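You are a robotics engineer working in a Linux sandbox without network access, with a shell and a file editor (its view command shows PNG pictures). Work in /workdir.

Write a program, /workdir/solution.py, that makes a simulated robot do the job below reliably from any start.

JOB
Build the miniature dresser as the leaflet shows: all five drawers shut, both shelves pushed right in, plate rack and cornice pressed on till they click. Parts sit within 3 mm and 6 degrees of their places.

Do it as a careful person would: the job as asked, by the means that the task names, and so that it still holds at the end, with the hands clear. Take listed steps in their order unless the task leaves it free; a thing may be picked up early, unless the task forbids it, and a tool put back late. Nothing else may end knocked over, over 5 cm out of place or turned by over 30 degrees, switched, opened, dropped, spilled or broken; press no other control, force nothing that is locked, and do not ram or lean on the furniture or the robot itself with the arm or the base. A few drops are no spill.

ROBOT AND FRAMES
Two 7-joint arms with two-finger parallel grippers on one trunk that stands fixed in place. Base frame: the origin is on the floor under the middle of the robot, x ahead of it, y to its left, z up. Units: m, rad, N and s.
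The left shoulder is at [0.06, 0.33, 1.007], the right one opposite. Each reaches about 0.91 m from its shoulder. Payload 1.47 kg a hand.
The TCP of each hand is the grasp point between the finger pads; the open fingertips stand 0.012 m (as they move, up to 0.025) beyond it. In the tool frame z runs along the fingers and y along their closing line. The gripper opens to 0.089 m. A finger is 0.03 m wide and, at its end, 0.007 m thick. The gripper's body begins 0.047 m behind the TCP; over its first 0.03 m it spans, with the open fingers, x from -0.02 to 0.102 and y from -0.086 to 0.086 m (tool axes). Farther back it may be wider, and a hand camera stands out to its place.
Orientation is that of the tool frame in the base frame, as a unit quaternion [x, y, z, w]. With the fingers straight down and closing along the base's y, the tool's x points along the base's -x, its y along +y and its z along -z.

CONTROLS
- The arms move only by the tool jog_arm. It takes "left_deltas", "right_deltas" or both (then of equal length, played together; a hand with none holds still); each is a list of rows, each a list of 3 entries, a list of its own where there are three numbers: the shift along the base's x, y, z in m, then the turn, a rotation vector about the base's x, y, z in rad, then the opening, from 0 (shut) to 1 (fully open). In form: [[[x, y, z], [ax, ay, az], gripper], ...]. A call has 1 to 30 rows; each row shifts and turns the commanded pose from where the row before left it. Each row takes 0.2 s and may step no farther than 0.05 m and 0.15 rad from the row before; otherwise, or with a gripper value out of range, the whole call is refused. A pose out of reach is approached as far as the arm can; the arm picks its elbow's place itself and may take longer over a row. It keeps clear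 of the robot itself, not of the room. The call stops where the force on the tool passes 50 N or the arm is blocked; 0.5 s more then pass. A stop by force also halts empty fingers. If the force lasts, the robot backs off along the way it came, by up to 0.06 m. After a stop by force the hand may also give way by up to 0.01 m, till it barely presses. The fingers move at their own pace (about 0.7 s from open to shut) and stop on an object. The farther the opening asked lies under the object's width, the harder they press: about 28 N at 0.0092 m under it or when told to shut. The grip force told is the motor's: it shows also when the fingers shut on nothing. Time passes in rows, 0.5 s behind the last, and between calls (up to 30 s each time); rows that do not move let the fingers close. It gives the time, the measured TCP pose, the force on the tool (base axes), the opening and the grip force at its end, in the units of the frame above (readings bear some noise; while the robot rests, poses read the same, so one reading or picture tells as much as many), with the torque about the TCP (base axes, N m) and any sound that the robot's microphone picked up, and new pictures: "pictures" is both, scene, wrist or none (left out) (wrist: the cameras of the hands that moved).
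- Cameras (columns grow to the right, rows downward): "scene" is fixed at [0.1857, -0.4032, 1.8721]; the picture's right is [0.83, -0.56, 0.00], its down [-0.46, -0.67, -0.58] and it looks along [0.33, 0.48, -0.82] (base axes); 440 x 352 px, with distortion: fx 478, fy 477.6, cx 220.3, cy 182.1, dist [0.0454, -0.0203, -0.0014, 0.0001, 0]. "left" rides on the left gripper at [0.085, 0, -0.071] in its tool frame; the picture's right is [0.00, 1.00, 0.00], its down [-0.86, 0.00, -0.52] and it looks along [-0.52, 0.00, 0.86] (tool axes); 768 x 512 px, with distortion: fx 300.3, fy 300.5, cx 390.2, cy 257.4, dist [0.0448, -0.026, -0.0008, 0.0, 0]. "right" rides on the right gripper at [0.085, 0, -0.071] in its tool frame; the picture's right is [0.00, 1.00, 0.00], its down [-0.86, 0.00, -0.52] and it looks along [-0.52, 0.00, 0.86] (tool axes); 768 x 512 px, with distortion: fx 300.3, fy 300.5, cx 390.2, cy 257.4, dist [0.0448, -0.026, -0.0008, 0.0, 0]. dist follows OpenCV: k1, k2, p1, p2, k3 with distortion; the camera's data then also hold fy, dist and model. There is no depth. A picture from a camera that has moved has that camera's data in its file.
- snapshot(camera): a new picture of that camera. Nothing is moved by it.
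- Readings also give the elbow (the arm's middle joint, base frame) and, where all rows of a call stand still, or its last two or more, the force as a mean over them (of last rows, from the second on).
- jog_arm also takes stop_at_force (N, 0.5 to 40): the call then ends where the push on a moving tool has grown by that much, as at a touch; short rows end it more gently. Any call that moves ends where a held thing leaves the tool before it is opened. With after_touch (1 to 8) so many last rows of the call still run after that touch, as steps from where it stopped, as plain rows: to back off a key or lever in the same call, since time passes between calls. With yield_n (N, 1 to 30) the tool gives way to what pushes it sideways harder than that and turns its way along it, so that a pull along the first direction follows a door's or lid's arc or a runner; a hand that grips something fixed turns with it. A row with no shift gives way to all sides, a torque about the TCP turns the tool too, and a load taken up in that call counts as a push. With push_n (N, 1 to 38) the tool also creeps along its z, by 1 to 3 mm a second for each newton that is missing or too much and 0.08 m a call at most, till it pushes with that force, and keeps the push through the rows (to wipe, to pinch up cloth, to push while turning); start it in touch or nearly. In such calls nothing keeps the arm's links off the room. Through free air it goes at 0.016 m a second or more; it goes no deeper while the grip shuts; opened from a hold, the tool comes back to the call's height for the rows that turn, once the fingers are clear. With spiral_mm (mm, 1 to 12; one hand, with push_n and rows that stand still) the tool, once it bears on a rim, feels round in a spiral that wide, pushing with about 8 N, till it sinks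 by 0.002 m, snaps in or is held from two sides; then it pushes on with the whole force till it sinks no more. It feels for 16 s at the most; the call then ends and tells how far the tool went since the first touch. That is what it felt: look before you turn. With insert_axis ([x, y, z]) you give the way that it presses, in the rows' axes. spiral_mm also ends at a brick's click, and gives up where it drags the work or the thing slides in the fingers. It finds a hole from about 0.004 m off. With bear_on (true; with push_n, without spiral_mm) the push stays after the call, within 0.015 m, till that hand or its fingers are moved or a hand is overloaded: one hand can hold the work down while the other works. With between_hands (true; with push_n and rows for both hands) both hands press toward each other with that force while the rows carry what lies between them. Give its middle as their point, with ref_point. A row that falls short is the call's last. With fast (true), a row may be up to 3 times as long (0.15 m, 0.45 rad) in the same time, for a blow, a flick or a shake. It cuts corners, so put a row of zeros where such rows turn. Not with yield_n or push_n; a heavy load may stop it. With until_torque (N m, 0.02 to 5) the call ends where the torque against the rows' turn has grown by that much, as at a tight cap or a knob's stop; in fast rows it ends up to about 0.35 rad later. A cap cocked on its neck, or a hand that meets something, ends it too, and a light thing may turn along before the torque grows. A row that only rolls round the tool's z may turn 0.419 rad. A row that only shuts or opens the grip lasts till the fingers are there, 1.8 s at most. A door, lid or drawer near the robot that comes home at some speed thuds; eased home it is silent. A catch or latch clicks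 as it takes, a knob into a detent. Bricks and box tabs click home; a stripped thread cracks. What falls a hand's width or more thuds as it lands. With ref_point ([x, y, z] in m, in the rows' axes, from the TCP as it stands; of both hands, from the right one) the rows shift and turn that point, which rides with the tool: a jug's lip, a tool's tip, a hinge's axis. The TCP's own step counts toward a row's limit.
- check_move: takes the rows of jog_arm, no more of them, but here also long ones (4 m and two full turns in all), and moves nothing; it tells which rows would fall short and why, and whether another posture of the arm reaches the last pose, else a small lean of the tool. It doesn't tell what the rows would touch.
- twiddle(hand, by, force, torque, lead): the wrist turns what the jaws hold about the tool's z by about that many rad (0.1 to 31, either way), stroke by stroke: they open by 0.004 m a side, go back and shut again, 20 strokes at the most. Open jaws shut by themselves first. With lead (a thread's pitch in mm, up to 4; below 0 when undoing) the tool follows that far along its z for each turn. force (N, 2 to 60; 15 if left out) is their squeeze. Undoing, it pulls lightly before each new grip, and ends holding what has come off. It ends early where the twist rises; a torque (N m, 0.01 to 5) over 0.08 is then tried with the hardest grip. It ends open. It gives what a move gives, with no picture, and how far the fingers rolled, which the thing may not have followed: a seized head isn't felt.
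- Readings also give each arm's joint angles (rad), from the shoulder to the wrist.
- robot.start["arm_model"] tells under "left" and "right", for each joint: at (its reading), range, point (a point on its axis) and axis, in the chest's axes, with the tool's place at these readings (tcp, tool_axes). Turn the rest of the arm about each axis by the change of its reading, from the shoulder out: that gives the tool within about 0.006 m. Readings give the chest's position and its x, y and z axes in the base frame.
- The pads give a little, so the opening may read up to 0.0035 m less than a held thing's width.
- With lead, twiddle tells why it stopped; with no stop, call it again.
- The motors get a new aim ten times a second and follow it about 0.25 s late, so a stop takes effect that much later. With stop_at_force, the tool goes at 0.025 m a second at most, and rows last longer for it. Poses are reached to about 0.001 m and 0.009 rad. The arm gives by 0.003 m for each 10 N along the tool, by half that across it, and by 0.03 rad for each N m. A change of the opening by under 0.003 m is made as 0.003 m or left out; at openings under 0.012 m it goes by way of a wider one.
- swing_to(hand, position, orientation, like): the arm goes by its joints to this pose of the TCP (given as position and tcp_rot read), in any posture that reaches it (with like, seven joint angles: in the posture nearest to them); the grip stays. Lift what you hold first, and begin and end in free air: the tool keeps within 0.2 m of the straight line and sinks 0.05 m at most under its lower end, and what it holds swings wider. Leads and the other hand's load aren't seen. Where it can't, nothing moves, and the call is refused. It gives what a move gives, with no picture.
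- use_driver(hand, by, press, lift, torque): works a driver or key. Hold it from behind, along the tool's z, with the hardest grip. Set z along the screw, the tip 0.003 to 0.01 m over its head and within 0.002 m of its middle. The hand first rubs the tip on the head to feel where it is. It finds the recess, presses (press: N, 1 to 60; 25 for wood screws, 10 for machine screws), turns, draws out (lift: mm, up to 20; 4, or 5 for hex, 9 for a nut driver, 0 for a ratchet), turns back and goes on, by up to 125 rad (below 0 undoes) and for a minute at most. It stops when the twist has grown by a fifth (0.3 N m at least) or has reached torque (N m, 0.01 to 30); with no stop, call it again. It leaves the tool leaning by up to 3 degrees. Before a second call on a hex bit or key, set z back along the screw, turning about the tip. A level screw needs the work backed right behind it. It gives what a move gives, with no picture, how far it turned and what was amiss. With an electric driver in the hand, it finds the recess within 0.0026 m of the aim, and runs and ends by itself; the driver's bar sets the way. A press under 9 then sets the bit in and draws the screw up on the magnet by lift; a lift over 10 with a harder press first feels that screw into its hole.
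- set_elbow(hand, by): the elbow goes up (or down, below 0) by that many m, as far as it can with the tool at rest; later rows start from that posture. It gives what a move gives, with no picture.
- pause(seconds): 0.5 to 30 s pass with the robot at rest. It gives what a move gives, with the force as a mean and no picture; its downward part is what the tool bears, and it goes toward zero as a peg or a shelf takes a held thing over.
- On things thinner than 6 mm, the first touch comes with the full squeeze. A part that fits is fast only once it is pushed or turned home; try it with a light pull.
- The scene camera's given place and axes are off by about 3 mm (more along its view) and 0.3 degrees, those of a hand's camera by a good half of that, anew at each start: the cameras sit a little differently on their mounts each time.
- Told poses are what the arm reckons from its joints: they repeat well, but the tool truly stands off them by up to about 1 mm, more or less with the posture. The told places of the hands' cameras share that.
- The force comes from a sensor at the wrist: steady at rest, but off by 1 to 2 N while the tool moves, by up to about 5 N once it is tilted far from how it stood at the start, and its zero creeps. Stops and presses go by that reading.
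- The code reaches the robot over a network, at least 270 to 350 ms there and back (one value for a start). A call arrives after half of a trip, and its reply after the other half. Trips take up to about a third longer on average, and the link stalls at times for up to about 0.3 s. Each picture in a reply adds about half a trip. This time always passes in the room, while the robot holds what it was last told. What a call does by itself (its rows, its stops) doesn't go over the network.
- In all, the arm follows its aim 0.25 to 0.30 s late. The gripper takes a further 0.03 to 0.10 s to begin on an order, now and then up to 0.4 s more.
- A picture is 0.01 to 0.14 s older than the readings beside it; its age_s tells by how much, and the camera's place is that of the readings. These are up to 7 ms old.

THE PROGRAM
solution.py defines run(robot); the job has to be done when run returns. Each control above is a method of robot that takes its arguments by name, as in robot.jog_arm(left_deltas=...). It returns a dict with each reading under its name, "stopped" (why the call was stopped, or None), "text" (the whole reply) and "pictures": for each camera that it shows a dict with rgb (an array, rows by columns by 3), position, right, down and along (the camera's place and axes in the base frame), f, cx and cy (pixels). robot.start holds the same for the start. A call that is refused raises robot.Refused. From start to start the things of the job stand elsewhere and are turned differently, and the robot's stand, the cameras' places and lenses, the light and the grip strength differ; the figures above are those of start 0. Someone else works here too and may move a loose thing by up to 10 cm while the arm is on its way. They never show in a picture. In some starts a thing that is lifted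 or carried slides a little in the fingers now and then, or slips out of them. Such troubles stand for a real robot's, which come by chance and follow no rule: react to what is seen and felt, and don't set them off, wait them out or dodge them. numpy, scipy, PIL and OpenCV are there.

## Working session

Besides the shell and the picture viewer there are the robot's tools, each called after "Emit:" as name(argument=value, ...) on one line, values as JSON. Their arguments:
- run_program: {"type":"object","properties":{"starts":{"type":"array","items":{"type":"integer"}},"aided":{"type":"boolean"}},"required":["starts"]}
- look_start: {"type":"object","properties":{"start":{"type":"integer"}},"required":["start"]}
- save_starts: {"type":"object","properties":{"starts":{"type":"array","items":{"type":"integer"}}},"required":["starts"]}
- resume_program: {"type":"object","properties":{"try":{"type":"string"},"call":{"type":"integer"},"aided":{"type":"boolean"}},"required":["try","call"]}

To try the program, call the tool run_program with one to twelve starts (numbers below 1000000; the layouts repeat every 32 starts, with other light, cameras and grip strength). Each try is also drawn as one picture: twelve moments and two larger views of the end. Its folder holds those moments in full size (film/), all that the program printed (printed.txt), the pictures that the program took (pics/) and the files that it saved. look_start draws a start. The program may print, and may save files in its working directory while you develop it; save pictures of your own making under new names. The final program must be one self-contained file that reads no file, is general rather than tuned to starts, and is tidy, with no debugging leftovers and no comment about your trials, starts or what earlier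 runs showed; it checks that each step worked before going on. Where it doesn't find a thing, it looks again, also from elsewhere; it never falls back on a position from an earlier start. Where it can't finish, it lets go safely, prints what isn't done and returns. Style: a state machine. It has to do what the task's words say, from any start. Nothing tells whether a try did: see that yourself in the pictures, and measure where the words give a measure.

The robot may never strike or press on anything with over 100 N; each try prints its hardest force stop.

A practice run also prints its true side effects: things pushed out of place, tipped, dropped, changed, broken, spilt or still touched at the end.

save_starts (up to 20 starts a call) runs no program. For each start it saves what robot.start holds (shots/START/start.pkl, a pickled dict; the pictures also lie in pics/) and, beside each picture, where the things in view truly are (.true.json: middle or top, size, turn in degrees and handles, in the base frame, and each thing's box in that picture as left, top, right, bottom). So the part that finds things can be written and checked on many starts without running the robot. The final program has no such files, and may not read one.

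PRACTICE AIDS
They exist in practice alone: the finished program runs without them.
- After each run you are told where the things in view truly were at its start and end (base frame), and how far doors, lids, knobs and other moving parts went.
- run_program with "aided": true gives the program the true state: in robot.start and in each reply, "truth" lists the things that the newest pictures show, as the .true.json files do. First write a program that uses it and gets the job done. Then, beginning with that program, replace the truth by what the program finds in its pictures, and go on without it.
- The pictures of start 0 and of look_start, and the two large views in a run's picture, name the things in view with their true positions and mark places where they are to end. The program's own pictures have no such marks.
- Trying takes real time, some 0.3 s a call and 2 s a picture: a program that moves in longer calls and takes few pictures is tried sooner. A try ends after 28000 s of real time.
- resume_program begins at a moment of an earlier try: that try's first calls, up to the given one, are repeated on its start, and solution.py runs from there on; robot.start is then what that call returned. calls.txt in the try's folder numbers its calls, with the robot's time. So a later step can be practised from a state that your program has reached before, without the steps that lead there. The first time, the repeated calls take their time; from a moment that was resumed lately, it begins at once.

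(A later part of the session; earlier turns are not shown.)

```bash
cd /workdir; cat src/35_find.py src/40_arm.py src/45_hand.py
```

```text
# ---------------------------------------------------------------- finding shapes in pictures

def edge_field(view):
    """For each pixel a complex number: how clear an edge is there, and twice the heading that it has if level."""
    gx, gy = (cv2.Sobel(view.image, cv2.CV_32F, *order, scale=0.125) for order in ((1, 0), (0, 1)))
    tensor = (gx * gx - gy * gy).sum(2) + 2j * (gx * gy).sum(2)
    size = np.abs(tensor).astype(np.float32) + 1e-6
    clear = size / (size + (1.2 * view.grain) ** 2) * size / cv2.dilate(size, np.ones((3, 3)))
    across = np.sqrt(tensor / size)
    rows, columns = np.indices(size.shape)
    x, y = (columns - view.centre[0]) / view.focus[0], (rows - view.centre[1]) / view.focus[1]
    normal = np.stack([across.real, across.imag, -x * across.real - y * across.imag], -1) @ view.camera[:2, :3].T
    field = -(normal[..., 0] + 1j * normal[..., 1]) ** 2
    field *= clear / (np.abs(field) + 1e-9)
    return np.dstack([field.real, field.imag]).astype(np.float32)


class Relief:
    """The edges of some views, laid over a level grid at any height."""

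    def __init__(self, views, low, high, rim, cell=2 * MM):
        self.views, self.cell, self.low = views, cell, np.asarray(low[:2]) - rim
        self.rim = round(rim / cell)
        self.shape = tuple(np.rint((np.asarray(high[:2]) + rim - self.low) / cell).astype(int))
        self.spots = np.moveaxis(np.indices(self.shape), 0, -1) * cell + self.low
        self.fields, self.layers = [self.prepare(view) for view in views], {}

    def prepare(self, view):
        """A view's widened edges, with a weight that is zero where a hand is in the way."""
        middle = np.append(self.spots.mean((0, 1)), TABLE_TOP)
        blur = np.clip(0.8 * self.cell * view.focus[0] / np.linalg.norm(view.camera[:3, 3] - middle), 1, 2.5)
        field = cv2.GaussianBlur(edge_field(view), (0, 0), blur) * (1.6 * blur)
        field /= np.maximum(1, np.linalg.norm(field, axis=2, keepdims=True))
        height, width = field.shape[:2]
        uv = np.moveaxis(np.mgrid[2:height:4, 2:width:4][::-1], 0, -1)
        rays = np.dstack([(uv - view.centre) / view.focus, np.ones(uv.shape[:2])]).reshape(-1, 3)
        free = ~view.screens.hides(view.camera[:3, 3], apply(view.camera, rays * 2))
        free = cv2.resize(free.reshape(uv.shape[:2]).astype(np.float32), (width, height))[..., None]
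        return np.dstack([field * free, free]).astype(np.float32)

    def layer(self, number):
        if number not in self.layers:
            points = np.dstack([self.spots, np.full(self.shape, number * self.cell)])[::4, ::4]
            total = np.zeros((*self.shape, 3), np.float32)
            to_fine = np.float32([[4, 0, 0], [0, 4, 0]])
            for view, field in zip(self.views, self.fields):
                q = apply(inv(view.camera), points)
                sharpness = np.minimum(1, (self.cell * view.focus[0] / np.linalg.norm(q, axis=2) / 2) ** 2)
                coarse = np.dstack([view.pixels(q), sharpness * (np.hypot(q[..., 0], q[..., 1]) < 1.5 * q[..., 2])])
                fine = cv2.warpAffine(np.clip(coarse, -1e4, 1e4).astype(np.float32), to_fine, self.shape[::-1],
                                      borderMode=cv2.BORDER_REPLICATE)
                total += cv2.remap(field, fine[..., 0], fine[..., 1], cv2.INTER_LINEAR) * fine[..., 2:]
            self.layers[number] = np.ascontiguousarray(np.moveaxis(total[..., :2] / (total[..., 2:] + 0.05), 2, 0))
        return self.layers[number]

    def candidates(self, shape, rest, yaws, count):
        """The likeliest poses of a shape that lies as in rest, but shifted and turned; each with a score."""
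        points, dirs = apply(rest, shape.points), shape.dirs @ rest[:3, :3].T
        eyes = apply(inv(rest), [rest[:3, 3] + 0.3 * EZ + 0.15 * level(a) for a in np.arange(5) * 72 * DEG])
        shown = np.mean([~shape.hides(eye, shape.points) for eye in eyes], 0) > 0.7
        usable = np.flatnonzero(shown & (np.abs(dirs[:, 2]) < 0.5))
        usable = np.random.default_rng(0).permutation(usable)[:70]
        points, slants = points[usable], 2 * np.arctan2(dirs[usable, 1], dirs[usable, 0])
        layers = [self.layer(round(z / self.cell)) for z in points[:, 2]]
        rows, columns = np.array(self.shape) - 2 * self.rim
        best, best_yaw = np.full((rows, columns), -np.inf, np.float32), np.zeros((rows, columns))
        for yaw in yaws:
            score = np.zeros((rows, columns), np.float32)
            cells = np.clip(np.rint(apply(turn(EZ * yaw), points)[:, :2] / self.cell).astype(int), -self.rim, self.rim) + self.rim
            for layer, (i, j), slant in zip(layers, cells, slants + 2 * yaw):
                for plane, share in zip(layer, (np.cos(slant), np.sin(slant))):
                    cv2.scaleAdd(plane[i:i + rows, j:j + columns], share, score, score)
            best_yaw[score > best] = yaw
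            best = np.maximum(best, score)
        peaks = np.argwhere(best == cv2.dilate(best, np.ones((9, 9))))
        peaks = peaks[np.argsort(-best[tuple(peaks.T)])[:count]]
        return [(best[i, j] / len(points), upright(*self.spots[i + self.rim, j + self.rim], 0, best_yaw[i, j]) @ rest) for i, j in peaks]


# Each colour's warmth and greenness, taken against the table's, and how much the warmth varies.
TINTS = {"table": (0.0, 0.0, 0.08), "green": (0.29, 0.125, 0.1), "white": (0.39, 0.0, 0.1), "beige": (0.55, 0.025, 0.11),
         "yellow": (0.77, 0.075, 0.14), "brown": (0.85, 0.01, 0.15), "tan": (0.75, 0.02, 0.17)}


def tint(colours):
    red, green, blue = np.log(colours + 6).T
    return np.column_stack([red - blue, green - (red + blue) / 2])


def table_tint(view, bench):
    """The tint of the bare table in a view, or None if too little of it shows."""
    spots = apply(bench, np.random.default_rng(0).uniform((0, -1, 0), (0.4, 0, 0), (1500, 3)))
    tints = tint(view.colours(spots[view.shows(spots)]))
    bluest = tints[tints[:, 0] < min(-0.1, np.percentile(tints[:, 0], 60))] if len(tints) else tints
    return np.median(bluest, 0) if len(bluest) > 60 else None


def colour_votes(thing, view, others, frame=None):
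    """For each pixel on a thing, how much its colour speaks for the thing (up to 1) or against it (down to -1)."""
    T = thing.pose_in(view)
    q = apply(inv(view.camera) @ (T if frame is None else frame), thing.shape.corners(5 * MM))
    if q[:, 2].min() < 0.02:
        return np.zeros(0)
    step = max(1 / view.focus[0], np.ptp(q[:, :2] / q[:, 2:], axis=0).prod() ** 0.5 / 90)
    x, y = (np.arange(max(-1.3, line.min()), min(1.3, line.max()), step) for line in (q[:, :2] / q[:, 2:]).T)
    rays = np.stack(np.meshgrid(x, y, [1.0]), -1).reshape(-1, 3)
    own = inv(T) @ view.camera
    solids, depth = thing.shape.first_hit(own[:3, 3], rays @ own[:3, :3].T)
    spots = apply(view.camera, rays[solids >= 0] * depth[solids >= 0, None])
    seen = view.shows(spots, [other for other in others if other is not thing])
    colours = view.colours(spots[seen])
    tints = tint(colours) - view.table

    def density(expected):
        return np.exp(-0.5 * (((tints[:, 0] - expected[..., 0]) / expected[..., 2]) ** 2 + ((tints[:, 1] - expected[..., 1]) / 0.035) ** 2))
    expected = np.array([TINTS[colour] for colour in thing.shape.colours])[solids[solids >= 0][seen]]
    odds = np.log(density(expected) + 0.02) - np.log(2 * density(np.array(TINTS["table"])) + 0.15)
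    return np.clip(odds / 2, -1, 1) * (colours.max(1) > 18) * (colours.max(1) < 250)


def rating(thing, views, others):
    """How well edges and colours agree with a thing: about 1 where it is there, under 0.7 where it isn't."""
    votes = np.concatenate([colour_votes(thing, view, others) for view in views])
    return support(thing, views, others, 1.2) + 0.3 * votes.sum() / (np.abs(votes).sum() + 5)


def facing_votes(thing, twin, view, others):
    """How much more a view speaks for a thing as it is than for the same thing turned by twin."""
    def votes(one, frame):
        total = 0.5 * colour_votes(one, view, others, frame).sum()
        for trace in traces_of(one, [view], others, 9999):
            places, strength = trace.match(2)
            total += (trace.weight * (strength * np.exp(-0.5 * (places / 1.2) ** 2) - 0.55)).sum()
        return total

    margins = []
    for T in (thing.T, thing.T @ twin):
        one = thing.at(T)
        refine([one], [view], [spread(1, 1)], others, reaches=(2, 1.5))
        margins.append(votes(one, one.pose_in(view)) - votes(one.at(one.T @ twin), one.pose_in(view)))
    return (margins[0] - margins[1]) / 2


def knob_votes(drawer, twin, view, others):
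    """How much more a view speaks for a drawer as it is than for the same one turned by twin, going by its brown knob."""
    spots = np.array(list(itertools.product((-1.5, -0.75, 0, 0.75, 1.5), (-5.5, -4.5, -3.5), (-1.5, 0, 1.5)))) * MM + EZ * drawer.shape.centre[2]

    def votes(T):
        eye = apply(inv(T), view.camera[:3, 3])
        points = np.array([apply(T, spots + EX * aside) for aside in (0, -6.5 * MM, 6.5 * MM)])
        seen = view.shows(points.reshape(-1, 3), others).reshape(3, -1).all(0) & ~Blocks(drawer.kind.blocks.rows[:-1]).hides(eye, spots)
        if seen.mean() < 0.6:
            return 0
        warmth = np.array([tint(view.colours(line[seen]))[:, 0] for line in points])
        contrast, ray = np.percentile(warmth[0] - warmth[1:].max(0), 80), eye - spots.mean(0)
        would_show = abs(unit(ray)[0]) < 0.75 and np.linalg.norm(ray) < 0.4
        return 130 * (contrast > 0.16) - 65 * (contrast < 0.08 and would_show)
    return votes(drawer.pose_in(view)) - votes(drawer.pose_in(view) @ twin)


# ---------------------------------------------------------------- arm kinematics

def spin(axis, angles):
    """Rotations about the y (1) or z (2) axis, one for each angle."""
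    c, s = np.cos(angles), np.sin(angles)
    R = np.zeros(np.shape(angles) + (3, 3))
    i, j = (axis + 1) % 3, (axis + 2) % 3
    R[..., axis, axis], R[..., i, i], R[..., j, j], R[..., j, i], R[..., i, j] = 1, c, c, s, -s
    return R


class Arm:
    """Forward and inverse kinematics. Straightened, the joints turn about z, y, z, y, z, y, z."""

    AXES = (2, 1, 2, 1, 2, 1, 2)

    def __init__(self, model, chest):
        T, points, self.sign = np.eye(4), [], np.ones(7)
        for i, (axis, point, at) in enumerate(zip(model["axis"], model["point"], model["at"])):
            points.append(apply(T, point))
            self.sign[i] = np.sign((T[:3, :3] @ axis)[self.AXES[i]])
            T = T @ turned_about(np.eye(4), point, -at * unit(axis))
        tool = T @ pose(model["tcp"], np.transpose(model["tool_axes"]))
        self.shoulder = np.asarray(chest) + points[0]
        self.upper, self.fore, self.hand = ((b - a) * (1, 0, 1) for a, b in (
            (points[0], points[3]), (points[3], points[5]), (points[5], tool[:3, 3])))
        self.tool_axes = np.round(tool[:3, :3])
        self.low, self.high = np.transpose(model["range"])

    def frames(self, q):
        """For rows of joint angles: each link's axes, the elbow, the wrist and the tool's pose."""
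        q = np.atleast_2d(q) * self.sign
        R = [spin(2, q[:, 0])]
        for i in range(1, 7):
            R.append(R[-1] @ spin(self.AXES[i], q[:, i]))
        elbow = self.shoulder + R[2] @ self.upper
        wrist = elbow + R[3] @ self.fore
        tool = np.tile(np.eye(4), (len(q), 1, 1))
        tool[:, :3, :3], tool[:, :3, 3] = R[6] @ self.tool_axes, wrist + R[5] @ self.hand
        return R, elbow, wrist, tool

    def tool(self, q):
        return self.frames(q)[3][0]

    def slack(self, q):
        """How far the nearest joint is from its end; a straight elbow counts as an end."""
        q = np.atleast_2d(q)
        return np.minimum(np.minimum(q - self.low, self.high - q).min(1), q[:, 3] - 0.42)

    def postures(self, T, step=2 * DEG):
        """All the ways to reach a tool pose, sampled along the last joint."""
        q7 = np.arange(self.low[6], self.high[6], step)
        R6 = T[:3, :3] @ self.tool_axes.T @ spin(2, -q7)
        reach = T[:3, 3] - R6 @ self.hand - self.shoulder
        length = np.linalg.norm(reach, axis=1)
        a, b = np.linalg.norm(self.upper), np.linalg.norm(self.fore)
        bend = (length ** 2 - a * a - b * b) / (2 * a * b)
        q4 = np.arccos(np.clip(bend, -1, 1)) + np.arctan2(*self.upper[::2]) - np.arctan2(*self.fore[::2])
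        reach4 = spin(1, -q4) @ self.upper + self.fore
        reach6 = np.einsum("nji,nj->ni", R6, reach)
        lean = reach4[:, 2] / np.hypot(reach6[:, 0], reach6[:, 2])
        ok = (np.abs(bend) < 1) & (np.abs(lean) < 1)
        q4, q7, R6, reach4, reach6, lean = (v[ok] for v in (q4, q7, R6, reach4, reach6, lean))
        found = []
        for side in (1, -1):
            q6 = np.arctan2(-reach6[:, 0], reach6[:, 2]) + side * np.arccos(lean)
            reach5 = np.einsum("nij,nj->ni", spin(1, q6), reach6)
            q5 = np.arctan2(0, reach4[:, 0]) - np.arctan2(reach5[:, 1], reach5[:, 0])
            R3 = R6 @ spin(1, -q6) @ spin(2, -q5) @ spin(1, -q4)
            for flip in (1, -1):
                q1 = np.arctan2(flip * R3[:, 1, 2], flip * R3[:, 0, 2])
                q2 = flip * np.arccos(np.clip(R3[:, 2, 2], -1, 1))
                q3 = np.arctan2(flip * R3[:, 2, 1], -flip * R3[:, 2, 0])
                found.append(np.column_stack([q1, q2, q3, q4, q5, q6, q7]))
        q = (np.vstack(found) * self.sign - self.low) % (2 * np.pi) + self.low
        return q[self.slack(q) > 0]

    def jacobian(self, q):
        R, elbow, wrist, tool = self.frames(q)
        tip = tool[:, :3, 3]
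        pivots = [self.shoulder] * 3 + [elbow, wrist, wrist, tip]
        about = np.stack([R[i][:, :, self.AXES[i]] * self.sign[i] for i in range(7)], 1)
        levers = np.stack([tip - p for p in pivots], 1)
        return np.concatenate([np.cross(about, levers), about], 2).transpose(0, 2, 1), tool

    def follow(self, q, poses):
        """The joint angles on the way through tool poses, from each row of q, moving least.

        Also tells for each row whether all the poses are reached.
        """
        q = np.atleast_2d(q).copy()
        track, ok = [], np.ones(len(q), bool)
        for T in poses:
            for _ in range(3):
                J, tool = self.jacobian(q)
                D = T[:3, :3] @ tool[:, :3, :3].transpose(0, 2, 1)
                error = np.hstack([T[:3, 3] - tool[:, :3, 3], (D[:, (2, 0, 1), (1, 2, 0)] - D[:, (1, 2, 0), (2, 0, 1)]) / 2])
                Jt = J.transpose(0, 2, 1)
                q += np.clip((Jt @ np.linalg.solve(J @ Jt + 1e-4 * np.eye(6), error[..., None]))[..., 0], -0.3, 0.3)
            ok &= np.abs(error).max(1) < 2 * MM
            track.append(q.copy())
        return np.stack(track, 1), ok


# ---------------------------------------------------------------- the hand

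OPEN = 0.0888
MOUNT = pose((0.085, 0, -0.071), axes((-0.517, 0, 0.856), (-0.856, 0, -0.517)))


def tip(width):
    """How far the fingertips stand beyond the TCP at this opening."""
    return np.sqrt(0.055 ** 2 - (width / 2 - 0.009) ** 2) - 0.0307


@functools.lru_cache(None)
def hand_blocks(width_mm):
    """The finger blades, and the rest of the hand, in the tool's frame."""
    y, z = width_mm / 2, tip(width_mm * MM) / MM
    blade = Blocks.of((-16, 16, y, y + 7, z - 39, z), (-10, 10, y + 5, y + 14, z - 39, z - 9))
    links = Blocks.of((-18, 18, y, y + 22, z - 56, z - 37), (-16, 16, y + 5, y + 33, z - 72, z - 54),
                      (-13, 13, 30, 52 + 0.78 * y, -88, z - 68))
    body = Blocks.of((-28, 28, -48, 48, -85, -49), (-38, 38, -50, 50, -155, -80), (-57, -33, -17, 17, -120, -85),
                     (70, 110, -22, 22, -102, -64), (35, 80, -15, 15, -135, -95))
    other = turn(EZ * np.pi)
    wrist = Blocks.rod(-0.17 * EZ, -0.26 * EZ, 0.042)
    return blade + blade.at(other), links + links.at(other) + body + wrist


def hand_shape(width):
    return sum(hand_blocks(round(width / MM)), Blocks())


@functools.lru_cache(None)
def hand_balls(width_mm):
    blades, rest = hand_blocks(width_mm)
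    bulk = Blocks(rest.rows[:-1]).at(np.eye(4), 3 * MM)
    wrist = np.outer(np.linspace(-0.17, -0.27, 4), EZ), np.full(4, 0.05)
    return tuple(np.concatenate(part) for part in zip(blades.balls(), bulk.balls(), wrist))


def finger_outline(width):
    """The edges of both fingers that stand out in the hand's own camera."""
    y = width / MM / 2
    ends = np.array([((-14.3, y, 6), (-14.3, y, -23)), ((-12, y, 10.25), (11, y, 10.25)),
                     ((14.5, y + 3.2, 11), (14.5, y + 6, 11)), ((16, y + 7.1, 7), (16, y + 7.1, -1))]) * MM
    lines = list(zip([*ends, *ends * (1, -1, 1)], (20, 16, 6, 10) * 2))
    return SimpleNamespace(points=np.vstack([np.linspace(a, b, n) for (a, b), n in lines]),
                           dirs=np.vstack([[unit(b - a)] * n for (a, b), n in lines]),
                           hides=lambda eye, points: np.zeros(len(points), bool))
```

```bash
cd /workdir; cat src/48_parts.py src/60_rig.py src/65_plan.py
```

```text
# ---------------------------------------------------------------- the parts (mm; x across, front toward -y, z up)

class Kind:
    """A kind of part: its looks, its bulk, the ways in which it can lie and where it can be pinched.

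    A pinch is the axis along which the fingers close, the box (mm) that they close on, and a cost.
    Turned end for end about its middle (mm), a part looks nearly the same.
    """

    def __init__(self, name, solids, blocks, pinches=(), middle=(0, 0, 0), spacing=2.0):
        self.name, self.shape, self.blocks, self.pinches = name, Shape(solids, spacing), blocks, list(pinches)
        self.middle, self.bulk = np.array(middle) * MM, Blocks([(pose(self.shape.centre), self.shape.half, 0.0)])
        volumes = [ConvexHull(solid).volume for solid in self.shape.solids]
        self.weight_point = np.average([solid.min(0) + solid.max(0) for solid in self.shape.solids], 0, volumes) / 2

    def joined(self, other, seat):
        """This kind with a part of another kind fixed to it."""
        both = copy.copy(self)
        both.shape, both.blocks = self.shape.joined(other.shape, seat[:3, 3]), self.blocks + other.blocks.at(seat)
        both.bulk = self.bulk + other.bulk.at(seat)
        if other is RACK:
            both.pinches = self.pinches + [(axis, limits + np.repeat(seat[:3, 3], 2) / MM, cost) for axis, limits, cost in other.pinches]
        for cached in ("corners", "balls", "grips", "rests"):
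            vars(both).pop(cached, None)
        return both

    def corners(self):
        points = np.vstack(self.shape.solids)
        return points[ConvexHull(points).vertices]

    def balls(self):
        return self.blocks.balls(4 * MM, 12 * MM)

    def grips(self):
        return [grip for axis, limits, cost in self.pinches for grip in grips_on(self, axis, np.reshape(limits, (3, 2)) * MM, cost)]

    def laid(self, down):
        """Its pose on the plane z = 0 with this side down and its middle over the origin."""
        T = pose(R=axes(-np.asarray(down, float), EY if abs(down[1]) < 0.7 else EZ).T)
        middle = apply(T, self.shape.centre)
        return moved(T, (-middle[0], -middle[1], -apply(T, self.corners)[:, 2].min()))

    def rests(self):
        """The poses in which it stays lying, the upright one first."""
        found = [self.laid(-EZ)]
        for plane in facets(self.corners)[0]:
            T = self.laid(plane[:3])
            points, weight = apply(T, self.corners), apply(T, self.weight_point)
            foot = ConvexHull(points[points[:, 2] < 0.3 * MM, :2]).equations
            steady = -(foot[:, :2] @ weight[:2] + foot[:, 2]).max() > 0.14 * weight[2]
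            if steady and all(plane[:3] @ other[2, :3] > -0.99 for other in found):
                found.append(T)
        return found


def grips_on(kind, axis, limits, cost):
    """The tool poses, in a part's frame, in which the pads get enough of a pinch and the hand clears the part.

    Grips with the same slant differ only in where they take hold.
    """
    closing, (u, v) = np.eye(3)[axis], [i for i in range(3) if i != axis]
    sizes, middle = np.ptp(limits, axis=1), limits.mean(1)
    width, most = sizes[axis], min(sizes[u], 0.028) * min(sizes[v], 0.028)
    spots = np.tile(middle, (24 * 24, 1))
    spots[:, [u, v]] += (np.array(list(itertools.product(np.arange(24), repeat=2))) - 11.5) / 24 * sizes[[u, v]]
    grips = []
    for angle in np.arange(24) * 15 * DEG:
        R = axes(np.cos(angle) * np.eye(3)[u] + np.sin(angle) * np.eye(3)[v], closing)
        local = (spots - middle) @ R
        span = np.abs(local[:, 0]).max() + 8 * MM
        for side in np.linspace(-span, span, 2 * int(np.ceil(span / min(0.012, span / 5))) + 1):
            under = np.abs(local[:, 0] - side) < 0.014
            for depth in local[under, 2].min() + np.array([6, 9, 12, 16, 21, 27]) * MM if under.any() else ():
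                held = under & (local[:, 2] < depth - 1 * MM) & (local[:, 2] > depth - 0.037)
                share = min(1, held.mean() * sizes[u] * sizes[v] / most)
                if share > 0.18:
                    lever = np.linalg.norm((spots[held].mean(0) - kind.weight_point)[[u, v]])
                    for flip in (0, np.pi):
                        T = pose(middle + R @ (side, 0, depth - tip(width)), R) @ turn(EZ * flip)
                        grips.append(SimpleNamespace(T=T, width=width, slant=(axis, round(width / MM), angle, flip),
                                                     cost=cost + 2.5 * (1 - share) ** 2 + 20 * lever))
    poses = np.array([grip.T for grip in grips])
    centres, radii = (np.concatenate(pair) for pair in zip(*(hand_balls(round(width / MM + more)) for more in (4, 10))))
    free = np.min([kind.blocks.clearance(placed(poses @ shift(z=-back), centres), radii, 0.004) for back in (0, 0.02)], 0)
    return [grip for grip, room in zip(grips, free) if room > 1.2 * MM]


def both_sides(*solids):
    return [*solids, *((mirrored(points), colour) for points, colour in solids)]


def make_base():
    green, top = "green", "yellow"
    solids = [(box(-58.8, 58.8, -25.5, 25.5, 64.2, 70), top), (box(-60.1, 60.1, -22.5, 20.5, 11, 14), green),
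              (box(-60.1, 60.1, -22.5, 20.5, 41, 44), green), (box(-60.1, 60.1, -22.5, 20.5, 61, 64.2), green),
              (box(-1.5, 1.5, -22.5, 20.5, 14, 41), green), (box(-60.1, 60.1, 20.5, 23.5, 11, 64.2), green),
              (box(-60.1, 60.1, -20.7, -17.7, 4, 11), green)]
    solids += both_sides((box(58.8, 63.3, -25.5, 0.2, 64.2, 70), top), (box(58.8, 63.3, 18.7, 25.5, 64.2, 70), top),
                         (box(63.3, 68.1, -25.5, 25.5, 64.2, 70), top), (box(60.1, 64, -22.5, 23.5, 0, 64.2), green),
                         (box(19, 22, -22.5, 20.5, 44, 61), green))
    return Kind("base", solids, Blocks.of((-64, 64, -22.5, 23.5, 0, 64), (-68, 68, -25.5, 25.5, 64, 70)),
                [(1, (-35, 35, -25.5, 25.5, 64, 70), 0), (2, (-50, 50, -17, 23, 11, 70), 2)], (0, 0, 35))


def make_drawer(name, w, h):
    def ring(radius, y):
        return [(radius * np.cos(a), y, h / 2 + radius * np.sin(a)) for a in np.arange(4) * np.pi / 2 + np.pi / 4]
    solids = [(box(-w, w, 0, 3.2, 0, h), "beige"), (box(3.1 - w, w - 3.1, 3.2, 39.3, 0, 2.5), "beige"),
              (hull(box(-w, w, 39.3, 39.3, 0, h), box(1.3 - w, w - 1.3, 42.4, 42.4, 1.2, h - 1.3)), "beige"),
              *both_sides((box(w - 3.1, w, 3.2, 39.3, 0, h), "beige")), (hull(ring(2.9, -2.8), ring(2.9, -6.2)), "brown")]
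    blocks = Blocks.of((-w, w, 0, 3.2, 0, h), (-w, w, 39.3, 42.4, 0, h), (-w, 3.1 - w, 0, 42.4, 0, h),
                       (w - 3.1, w, 0, 42.4, 0, h), (-w, w, 0, 42.4, 0, 2.5), (-2.5, 2.5, -6.3, 0, h / 2 - 2.5, h / 2 + 2.5))
    pinches = [(0, (-w, w, 0, 39, 0, h), 0), (1, (-w, w, 0, 42.4, 1, h - 1), 0.5), (2, (-w, w, 0, 39, 0, h), 1)]
    return Kind(name, solids, blocks, pinches, (0, 21.2, h / 2), 1.5)


def make_rack():
    def runner(z0, z1, flare0, flare1):
        return hull(box(58, 61, -14, -14, z0 + flare0, z1 - flare1), box(58, 61, -11.6, 11, z0, z1)), "green"
    solids = [(box(-61, 61, 11, 14, 0, 96), "white"), (box(-58, 58, -14, -11, 87, 96), "green")]
    solids += both_sides((box(61, 64, -14, 14, 0, 96), "green"), runner(0, 30.1, 0, 1.1), runner(33.8, 58.1, 1.1, 1.1),
                         runner(61.8, 96, 1.1, 0), (hull(box(59, 63, -9, 9, -4, 0), box(60.2, 61.8, -7.8, 7.8, -6, -6)), "green"))
    blocks = Blocks.of((-64, -58, -14, 14, 0, 96), (58, 64, -14, 14, 0, 96), (-61, 61, 11, 14, 0, 96),
                       (-58, 58, -14, -11, 87, 96), (-63, -59, -9, 9, -6, 0), (59, 63, -9, 9, -6, 0))
    pinches = [(1, (-50, 50, -14, 14, 87, 96), 0), (1, (-50, 50, 11, 14, 0, 96), 0.5),
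               (1, (-64, -58, -14, 14, 10, 96), 1), (1, (58, 64, -14, 14, 10, 96), 1),
               (0, (-64, -58, -14, 11, 10, 80), 1), (0, (58, 64, -14, 11, 10, 80), 1)]
    return Kind("plate rack", solids, blocks, pinches, (0, 0, 48))


def make_shelf():
    solids = [(hull(box(-60.6, 60.6, 0, 22, 0, 3.1), box(-59.6, 59.6, 24.3, 24.3, 0, 3.1)), "yellow"),
              (box(-57, 57, 0, 3, 3.1, 11), "green")]
    return Kind("shelf", solids, Blocks.of((-60.6, 60.6, 0, 24.3, 0, 3.1), (-57, 57, 0, 3, 0, 11)),
                [(1, (-59, 59, 0, 24.3, 0, 3.1), 0), (2, (-57, 57, 0, 3, 0, 11), 0), (1, (-57, 57, 0, 3, 3.1, 11), 0)],
                (0, 12.15, 1.5), 1.5)


def make_cornice():
    solids = [(hull(box(-65, 65, -15, 14, 0, 0), box(-70, 70, -20, 14, 5, 13)), "green"),
              (hull(box(-57.7, 57.7, -10.7, 10.7, -4, 0), box(-56.5, 56.5, -9.5, 9.5, -6, -6)), "tan")]
    return Kind("cornice", solids, Blocks.of((-70, 70, -20, 14, 0, 13), (-57.7, 57.7, -10.7, 10.7, -6, 0)),
                [(1, (-60, 60, -20, 14, 5, 13), 0), (2, (-56, 56, -9.5, 9.5, -6, 13), 0.5)], (0, -3, 9))


BASE, RACK, SHELF, CORNICE = make_base(), make_rack(), make_shelf(), make_cornice()
WIDE, SMALL = make_drawer("wide drawer", 28.85, 26.1), make_drawer("small drawer", 18.6, 16.15)
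DRAWERS = (WIDE, SMALL)
KIT = {BASE: 1, RACK: 1, CORNICE: 1, SHELF: 2, WIDE: 2, SMALL: 3}


class Slot:
    """A part's place on the base, and the way along which it goes there; further out than free (mm) it is loose."""

    def __init__(self, name, kind, place, way, free):
        self.name, self.kind, self.seat, self.way, self.free = name, kind, pose(np.array(place) * MM), way, free * MM
        self.pressed = way[2] < 0
        self.nose = kind.corners[kind.corners @ way > (kind.corners @ way).max() - 1 * MM]

    def out(self, distance):
        return moved(self.seat, -distance * self.way)


# In the order of the leaflet.
SLOTS = [Slot("left wide drawer", WIDE, (-30.75, -22.3, 14.4), EY, 42.4), Slot("right wide drawer", WIDE, (30.75, -22.3, 14.4), EY, 42.4),
         Slot("left small drawer", SMALL, (-41, -22.3, 44.4), EY, 42.4), Slot("middle small drawer", SMALL, (0, -22.3, 44.4), EY, 42.4),
         Slot("right small drawer", SMALL, (41, -22.3, 44.4), EY, 42.4), Slot("plate rack", RACK, (0, 9.5, 70), -EZ, 6),
         Slot("lower shelf", SHELF, (0, -3.8, 100.4), EY, 25), Slot("upper shelf", SHELF, (0, -3.8, 128.4), EY, 25),
         Slot("cornice", CORNICE, (0, 9.5, 166), -EZ, 6)]

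# The table with the holders that are screwed to it, from the front left corner of its top.
BENCH = Kind("table", [(box(0, 520, -1320, 0, -28, 0), "blue"), (box(96, 201, -688, -564, 0, 4.5), "tan"),
                       (box(236, 284, -705.5, -545.5, 0, 4.5), "tan"), (box(91, 316, -874.5, -758, 0, 4.5), "tan"),
                       (box(131, 268, -1091, -914, 0, 4.5), "tan")], Blocks.of((0, 520, -1320, 0, -100, 0)), spacing=8.0)
HOLDERS = Blocks.of((96, 201, -688, -564, 0, 4.5), (102, 194, -668, -660, 0, 13), (102, 194, -592, -584, 0, 13),
                    (236, 284, -705.5, -545.5, 0, 4.5), (246, 274, -692.5, -680.5, 0, 12), (246, 274, -570.5, -558.5, 0, 12),
                    (91, 316, -874.5, -758, 0, 4.5))
# The other kit, the walls, the window sill and the door's lever.
SURROUNDINGS = Blocks.of((102, 305, -860, -772, 0, 26), (131, 268, -1091, -914, 0, 30), (315, 470, -1095, -900, 0, 150),
                         (60, 330, -1320, -1110, 0, 130), (-1000, 600, 22, 200, -730, 1500), (535, 700, -1500, 100, -730, 1500),
                         (490, 600, -1500, -100, 110, 200), (-190, -70, -30, 50, 255, 325))
LEAFLET = Kind("leaflet", [(apply(turn(-30 * DEG * EX), box(-210, 210, 0, 1, 3, 300)), "white")],
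               Blocks.of((-211, 211, -1, 12, 0, 302)).at(turn(-30 * DEG * EX)) + Blocks.of((-211, 211, 10, 170, 0, 6)), spacing=6.0)
LEAFLET_NEAR = upright(0.305, -0.356, 0, -90 * DEG)
STAND = Blocks.of((-200, 170, -470, 470, 600, 745))
TABLE_TOP = 0.73


# ---------------------------------------------------------------- the robot

class Trouble(Exception):
    """A step didn't go as it should."""


class Blocked(Trouble):
    """An arm can't get to a posture."""


class Hand:
    """One arm with its gripper and its camera, as last read. Aim is the pose that the tool was last told."""

    RADII = np.array([0.08, 0.1, 0.07, 0.07, 0.09, 0.065, 0.06, 0.06, 0.06, 0.075, 0.06])

    def __init__(self, name, start):
        self.name, self.arm = name, Arm(start["arm_model"][name], start["chest position"])
        self.asked, self.mount, self.tints, self.shunned = OPEN, MOUNT, [], []
        self.read(start)
        self.aim = self.T

    def read(self, reply):
        name = self.name
        if name + "_position" in reply:
            self.T = pose(reply[name + "_position"], Rotation.from_quat(reply[name + "_tcp_rot"]).as_matrix())
            self.q, self.width = np.array(reply[name + "_joint angles"]), reply[name + "_gripper_width"]
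            self.force = np.array(reply.get(name + "_mean force", reply[name + "_ft_force"]))

    def reckon_aim(self, stopped):
        """A stop makes the pose reached the aim. Otherwise only an arm that presses on something stands off its aim."""
        if stopped:
            self.aim = self.T
        elif np.linalg.norm(self.force) < 3:
            self.aim = blend(self.aim, self.T, 0.2) if near(self.aim, self.T, 1.5, 1) else self.T

    def links(self, q):
        """For rows of joint angles: the centres of the balls that cover the arm, and the tool's poses."""
        arm = self.arm
        R, elbow, wrist, tool = arm.frames(q)
        shoulder = np.broadcast_to(arm.shoulder, elbow.shape)
        return np.stack([shoulder - 0.15 * EZ, shoulder, *(shoulder + R[2] @ (arm.upper * (0, 0, s)) for s in (0.4, 0.7)), elbow,
                         *(elbow + R[3] @ (arm.fore * (x, 0, s)) for x, s in ((0.8, 0.22), (1, 0.42), (1, 0.6), (1, 0.8))),
                         wrist, wrist + R[5] @ (arm.hand * (0.6, 0, 0))], 1), tool

    def blocks(self, q=None, width=None):
        """The arm and the hand as an obstacle, as they stand or in the given posture."""
        centres, tool = self.links(self.q if q is None else q)
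        blades, rest = hand_blocks(round((self.width if width is None else width) / MM))
        return (blades + rest).at(self.T if q is None else tool[0]) + Blocks(
            (pose(centre), (0, 0, 0), radius) for centre, radius in zip(centres[0], self.RADII))

    def screens(self):
        """What of the arm and the hand can hide things."""
        centres = self.links(self.q)[0][0]
        blades, rest = hand_blocks(round(self.width / MM))
        rods = [Blocks.rod(centres[a], centres[b], 0.05) for a, b in ((1, 4), (5, 9), (9, 10))]
        return sum(rods, (blades + rest).at(self.T, 0.8 * MM))


class Rig:
    """Talks to the robot and keeps its readings."""

    def __init__(self, robot):
        self.robot = robot
        self.left, self.right = self.hands = Hand("left", robot.start), Hand("right", robot.start)
        self.reply, self.clicks = robot.start, 0

    def other(self, hand):
        return self.right if hand is self.left else self.left

    def call(self, control, **arguments):
        try:
            self.reply = getattr(self.robot, control)(**arguments)
        except self.robot.Refused as refusal:
            raise Blocked(f"the robot refused a move ({refusal})") from None
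        for hand in self.hands:
            hand.read(self.reply)
        self.clicks += any(sound in str(self.reply.get("heard")) for sound in ("snap", "click"))
        return self.reply.get("stopped")

    def rows(self, hand, rows, **options):
        """Plays rows of a shift and a turn. Tells why the robot stopped short, if it did."""
        for start in range(0, len(rows), 30):
            deltas, aim = [], hand.aim
            for step, spin_by in rows[start:start + 30]:
                deltas.append([list(map(float, step)), list(map(float, spin_by)), min(1.0, float(hand.asked / OPEN))])
                aim = moved(turned_about(aim, aim[:3, 3], spin_by), step)
            stopped = self.call("jog_arm", **{hand.name + "_deltas": deltas}, **options)
            hand.aim = aim
            hand.reckon_aim(stopped)
            if stopped:
                self.other(hand).reckon_aim(False)
                return stopped
        return None

    def jog(self, hand, poses, pace=0.015, **options):
        """Moves the tool straight from pose to pose, and lets it come to rest."""
        rows, last = [], hand.aim
        for T in poses:
            step, spin_by = T[:3, 3] - last[:3, 3], rotvec(T @ inv(last))
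            count = int(np.ceil(max(np.linalg.norm(step) / pace, np.linalg.norm(spin_by) / min(0.13, 10 * pace), 1e-3)))
            rows += [(step / count, spin_by / count)] * count
            last = T
        return self.rows(hand, rows + [(np.zeros(3), np.zeros(3))], **options)

    def grip(self, hand, width):
        hand.asked = min(OPEN, width)
        return self.rows(hand, [(np.zeros(3), np.zeros(3))] * 2)

    def swing(self, hand, q, T=None):
        T = hand.arm.tool(q) if T is None else T
        stopped = self.call("swing_to", hand=hand.name, position=T[:3, 3].tolist(),
                            orientation=Rotation.from_matrix(T[:3, :3]).as_quat().tolist(), like=q.tolist())
        hand.aim = T if near(T, hand.T, 1.5, 1) else hand.T
        return stopped

    def view_of(self, picture, hand=None):
        told = pose(picture["position"], Rotation.from_matrix(
            np.column_stack([picture["right"], picture["down"], picture["along"]])).as_matrix())
        tools = {each.name: each.T for each in self.hands}
        if hand:
            tools[hand.name] = hand.T = told @ inv(MOUNT)
        screens = self.left.screens() + self.right.screens()
        return View(picture, hand.T @ hand.mount if hand else told, tools, screens)

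    def snap(self, hand):
        self.call("snapshot", camera=hand.name)
        return self.view_of(self.reply["pictures"][hand.name], hand)

    def calibrate(self, hand, picture):
        """Finds where the camera truly sits from where it shows the fingers. Tells whether it did."""
        fingers, view = Thing(finger_outline(hand.width), np.eye(4)), View(picture, MOUNT)
        search(fingers, [view], spread(7, 0), count=3000)
        refine([fingers], [view], [spread(3, 0)], priors=[np.eye(4)])
        hand.mount = inv(fingers.T) @ MOUNT
        return support(fingers, [view]) > 0.6


# ---------------------------------------------------------------- postures and ways

JOINT_WEIGHTS = np.array([1.2, 1.5, 1.0, 1.0, 0.6, 0.6, 0.4])


def between(poses, step=0.02, angle=0.15):
    """The poses, with more put in on the straight ways between them."""
    found = [poses[0]]
    for A, B in zip(poses, poses[1:]):
        count = int(np.ceil(max(*np.divide(gap(A, B), (step, angle)), 1e-3)))
        found += [blend(A, B, (i + 1) / count) for i in range(count)]
    return np.array(found)


def joint_distance(a, b):
    return np.linalg.norm((a - b) * JOINT_WEIGHTS, axis=-1)


class Planner:
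    """Finds postures and free ways for one hand, opened so far and with this load, among obstacles."""

    HAND = np.array([(0, 0, -0.02), (0, 0, -0.1), (0.09, 0, -0.085)]), np.array([0.05, 0.06, 0.035])

    def __init__(self, hand, obstacles, width, load=None):
        self.hand, self.arm, self.obstacles, self.load = hand, hand.arm, obstacles, load
        self.centres, self.radii = hand_balls(round(width / MM))
        if load:
            self.centres = np.vstack([self.centres, apply(load.T, load.kind.balls[0])])
            self.radii = np.concatenate([self.radii, load.kind.balls[1]])

    def hand_gap(self, poses, enough=0.03):
        return self.obstacles.clearance(placed(np.asarray(poses), self.centres), self.radii, enough)

    def arm_gap(self, q):
        centres, tools = self.hand.links(q)
        radii = self.hand.RADII
        own = np.linalg.norm(placed(tools, self.HAND[0])[:, :, None] - centres[:, None, :9], axis=3) - radii[:9] - self.HAND[1][:, None]
        folded = np.linalg.norm(centres[:, 8:, None] - centres[:, None, :3], axis=3) - radii[:3] - radii[8:, None]
        return np.min([self.obstacles.clearance(centres[:, 2:], radii[2:]), own.min((1, 2)) + 0.005, folded.min((1, 2))], 0)

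    def shunning(self, q):
        """For each posture, how many of those that the arm lately didn't get to are near it."""
        return sum((joint_distance(q, shunned) < 0.5 for shunned in self.hand.shunned), np.zeros(len(q)))

    def postures(self, poses, starts=None):
        """The postures at the first pose from which the tool can be led through the others.

        Gives each at the first pose and at the last, with a cost that grows near limits and obstacles.
        """
        q = self.arm.postures(poses[0], 4 * DEG) if starts is None else np.atleast_2d(starts)
        q = q[self.arm.slack(q) > 0.06]
        q = q[self.arm_gap(q) > 0] if len(q) else q
        if not len(q):
            return q, q, np.zeros(0)
        track, ok = self.arm.follow(q, between(poses, 0.04, 0.25))
        flat = track.reshape(-1, 7)
        J = self.arm.jacobian(flat)[0] * np.array([3, 3, 3, 1, 1, 1])[:, None]
        slack, room, agility = (values.reshape(len(q), -1).min(1) for values in (
            self.arm.slack(flat), self.arm_gap(flat), np.linalg.svd(J, compute_uv=False)[:, -1]))
        ok &= (slack > 0.06) & (room > 0) & (agility > 0.04)
        cost = 7 * np.maximum(0, 0.4 - slack) + 40 * np.maximum(0, 0.04 - room) + 10 * np.maximum(0, 0.25 - agility)
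        return q[ok], track[ok, -1], (cost + 5 * self.shunning(q))[ok]

    def best(self, poses, near=None):
        """The best way through tool poses, with its first and last posture and its cost; or None."""
        first, last, cost = self.postures(poses)
        if not len(cost):
            return None
        cost = cost + 0.6 * joint_distance(first, self.hand.q if near is None else near)
        return SimpleNamespace(hand=self.hand, tools=poses, first=first[cost.argmin()], last=last[cost.argmin()], cost=cost.min())

    def follows(self, poses, strain=np.inf):
        """Whether the arm gets through the tool poses from the posture that it has."""
        return bool((self.postures(poses, self.hand.q)[2] < strain).any())

    def route(self, goal, allowed=None):
        """The postures to swing through to the goal, or None. Allowed may rule out some tool poses."""
        ends = np.array([self.hand.q, goal])
        hand_margin = np.minimum(0.02, self.hand_gap(self.arm.frames(ends)[3]) - 1 * MM)
        arm_margin = np.minimum(0.015, self.arm_gap(ends) - 2 * MM)

        def clear(q):
            tools = self.arm.frames(q)[3]
            away = np.maximum(0, joint_distance(q[:, None], ends) - 0.1)
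            good = (self.arm.slack(q) > min(0.03, self.arm.slack(ends).min() - 0.01))
            good &= self.arm_gap(q) > np.minimum(0.015, (arm_margin + 0.03 * away).min(1))
            if allowed:
                good &= allowed(tools) | (away.min(1) == 0)
            if good.any():
                good[good] = self.hand_gap(tools[good]) > np.minimum(0.02, (hand_margin + 0.04 * away[good]).min(1))
            return good

        def free(a, b):
            line = np.linspace(a, b, int(joint_distance(a, b) / 0.025) + 3)
            return clear(line[2::5]).all() and clear(line).all()

        random, nodes, known = np.random.default_rng(len(self.hand.shunned)), ends, {}
        for scatter in (0, 0.12, 0.25, 0.5, 0.8, 1.2):
            if scatter:
                along = np.clip(random.uniform(-0.15, 1.15, (250, 1)), 0, 1)
                more = ends[0] + along * (ends[1] - ends[0]) + random.normal(0, scatter, (250, 7)) / JOINT_WEIGHTS * 0.7
                nodes = np.vstack([nodes, more[clear(more) & (self.shunning(more) == 0)][:50]])
            cost = joint_distance(nodes[:, None], nodes) + 0.3
            for (a, b), is_free in known.items():
                cost[a, b] = cost[b, a] = cost[a, b] if is_free else 0
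            for _ in range(120):
                before = dijkstra(cost, indices=1, return_predecessors=True)[1]
                if before[0] < 0:
                    break
                path = [0]
                while path[-1] != 1:
                    path.append(before[path[-1]])
                for a, b in zip(path, path[1:]):
                    if (a, b) not in known:
                        known[a, b] = known[b, a] = free(nodes[a], nodes[b])
                    if not known[a, b]:
                        cost[a, b] = cost[b, a] = 0
                        break
                else:
                    return [q for a, b in zip(path, path[1:]) for q in self.swings(nodes[a], nodes[b])]
        return None

    def swings(self, a, b):
        """Splits a way so that in each swing the tool keeps near a straight line."""
        places = self.arm.frames(np.linspace(a, b, 13))[3][:, :3, 3]
        stray = np.linalg.norm(places - np.linspace(places[0], places[-1], 13), axis=1).max()
        if stray < 0.1 and places[:, 2].min() > places[(0, -1), 2].min() - 0.025:
            return [b]
        return self.swings(a, (a + b) / 2) + self.swings((a + b) / 2, b)
```

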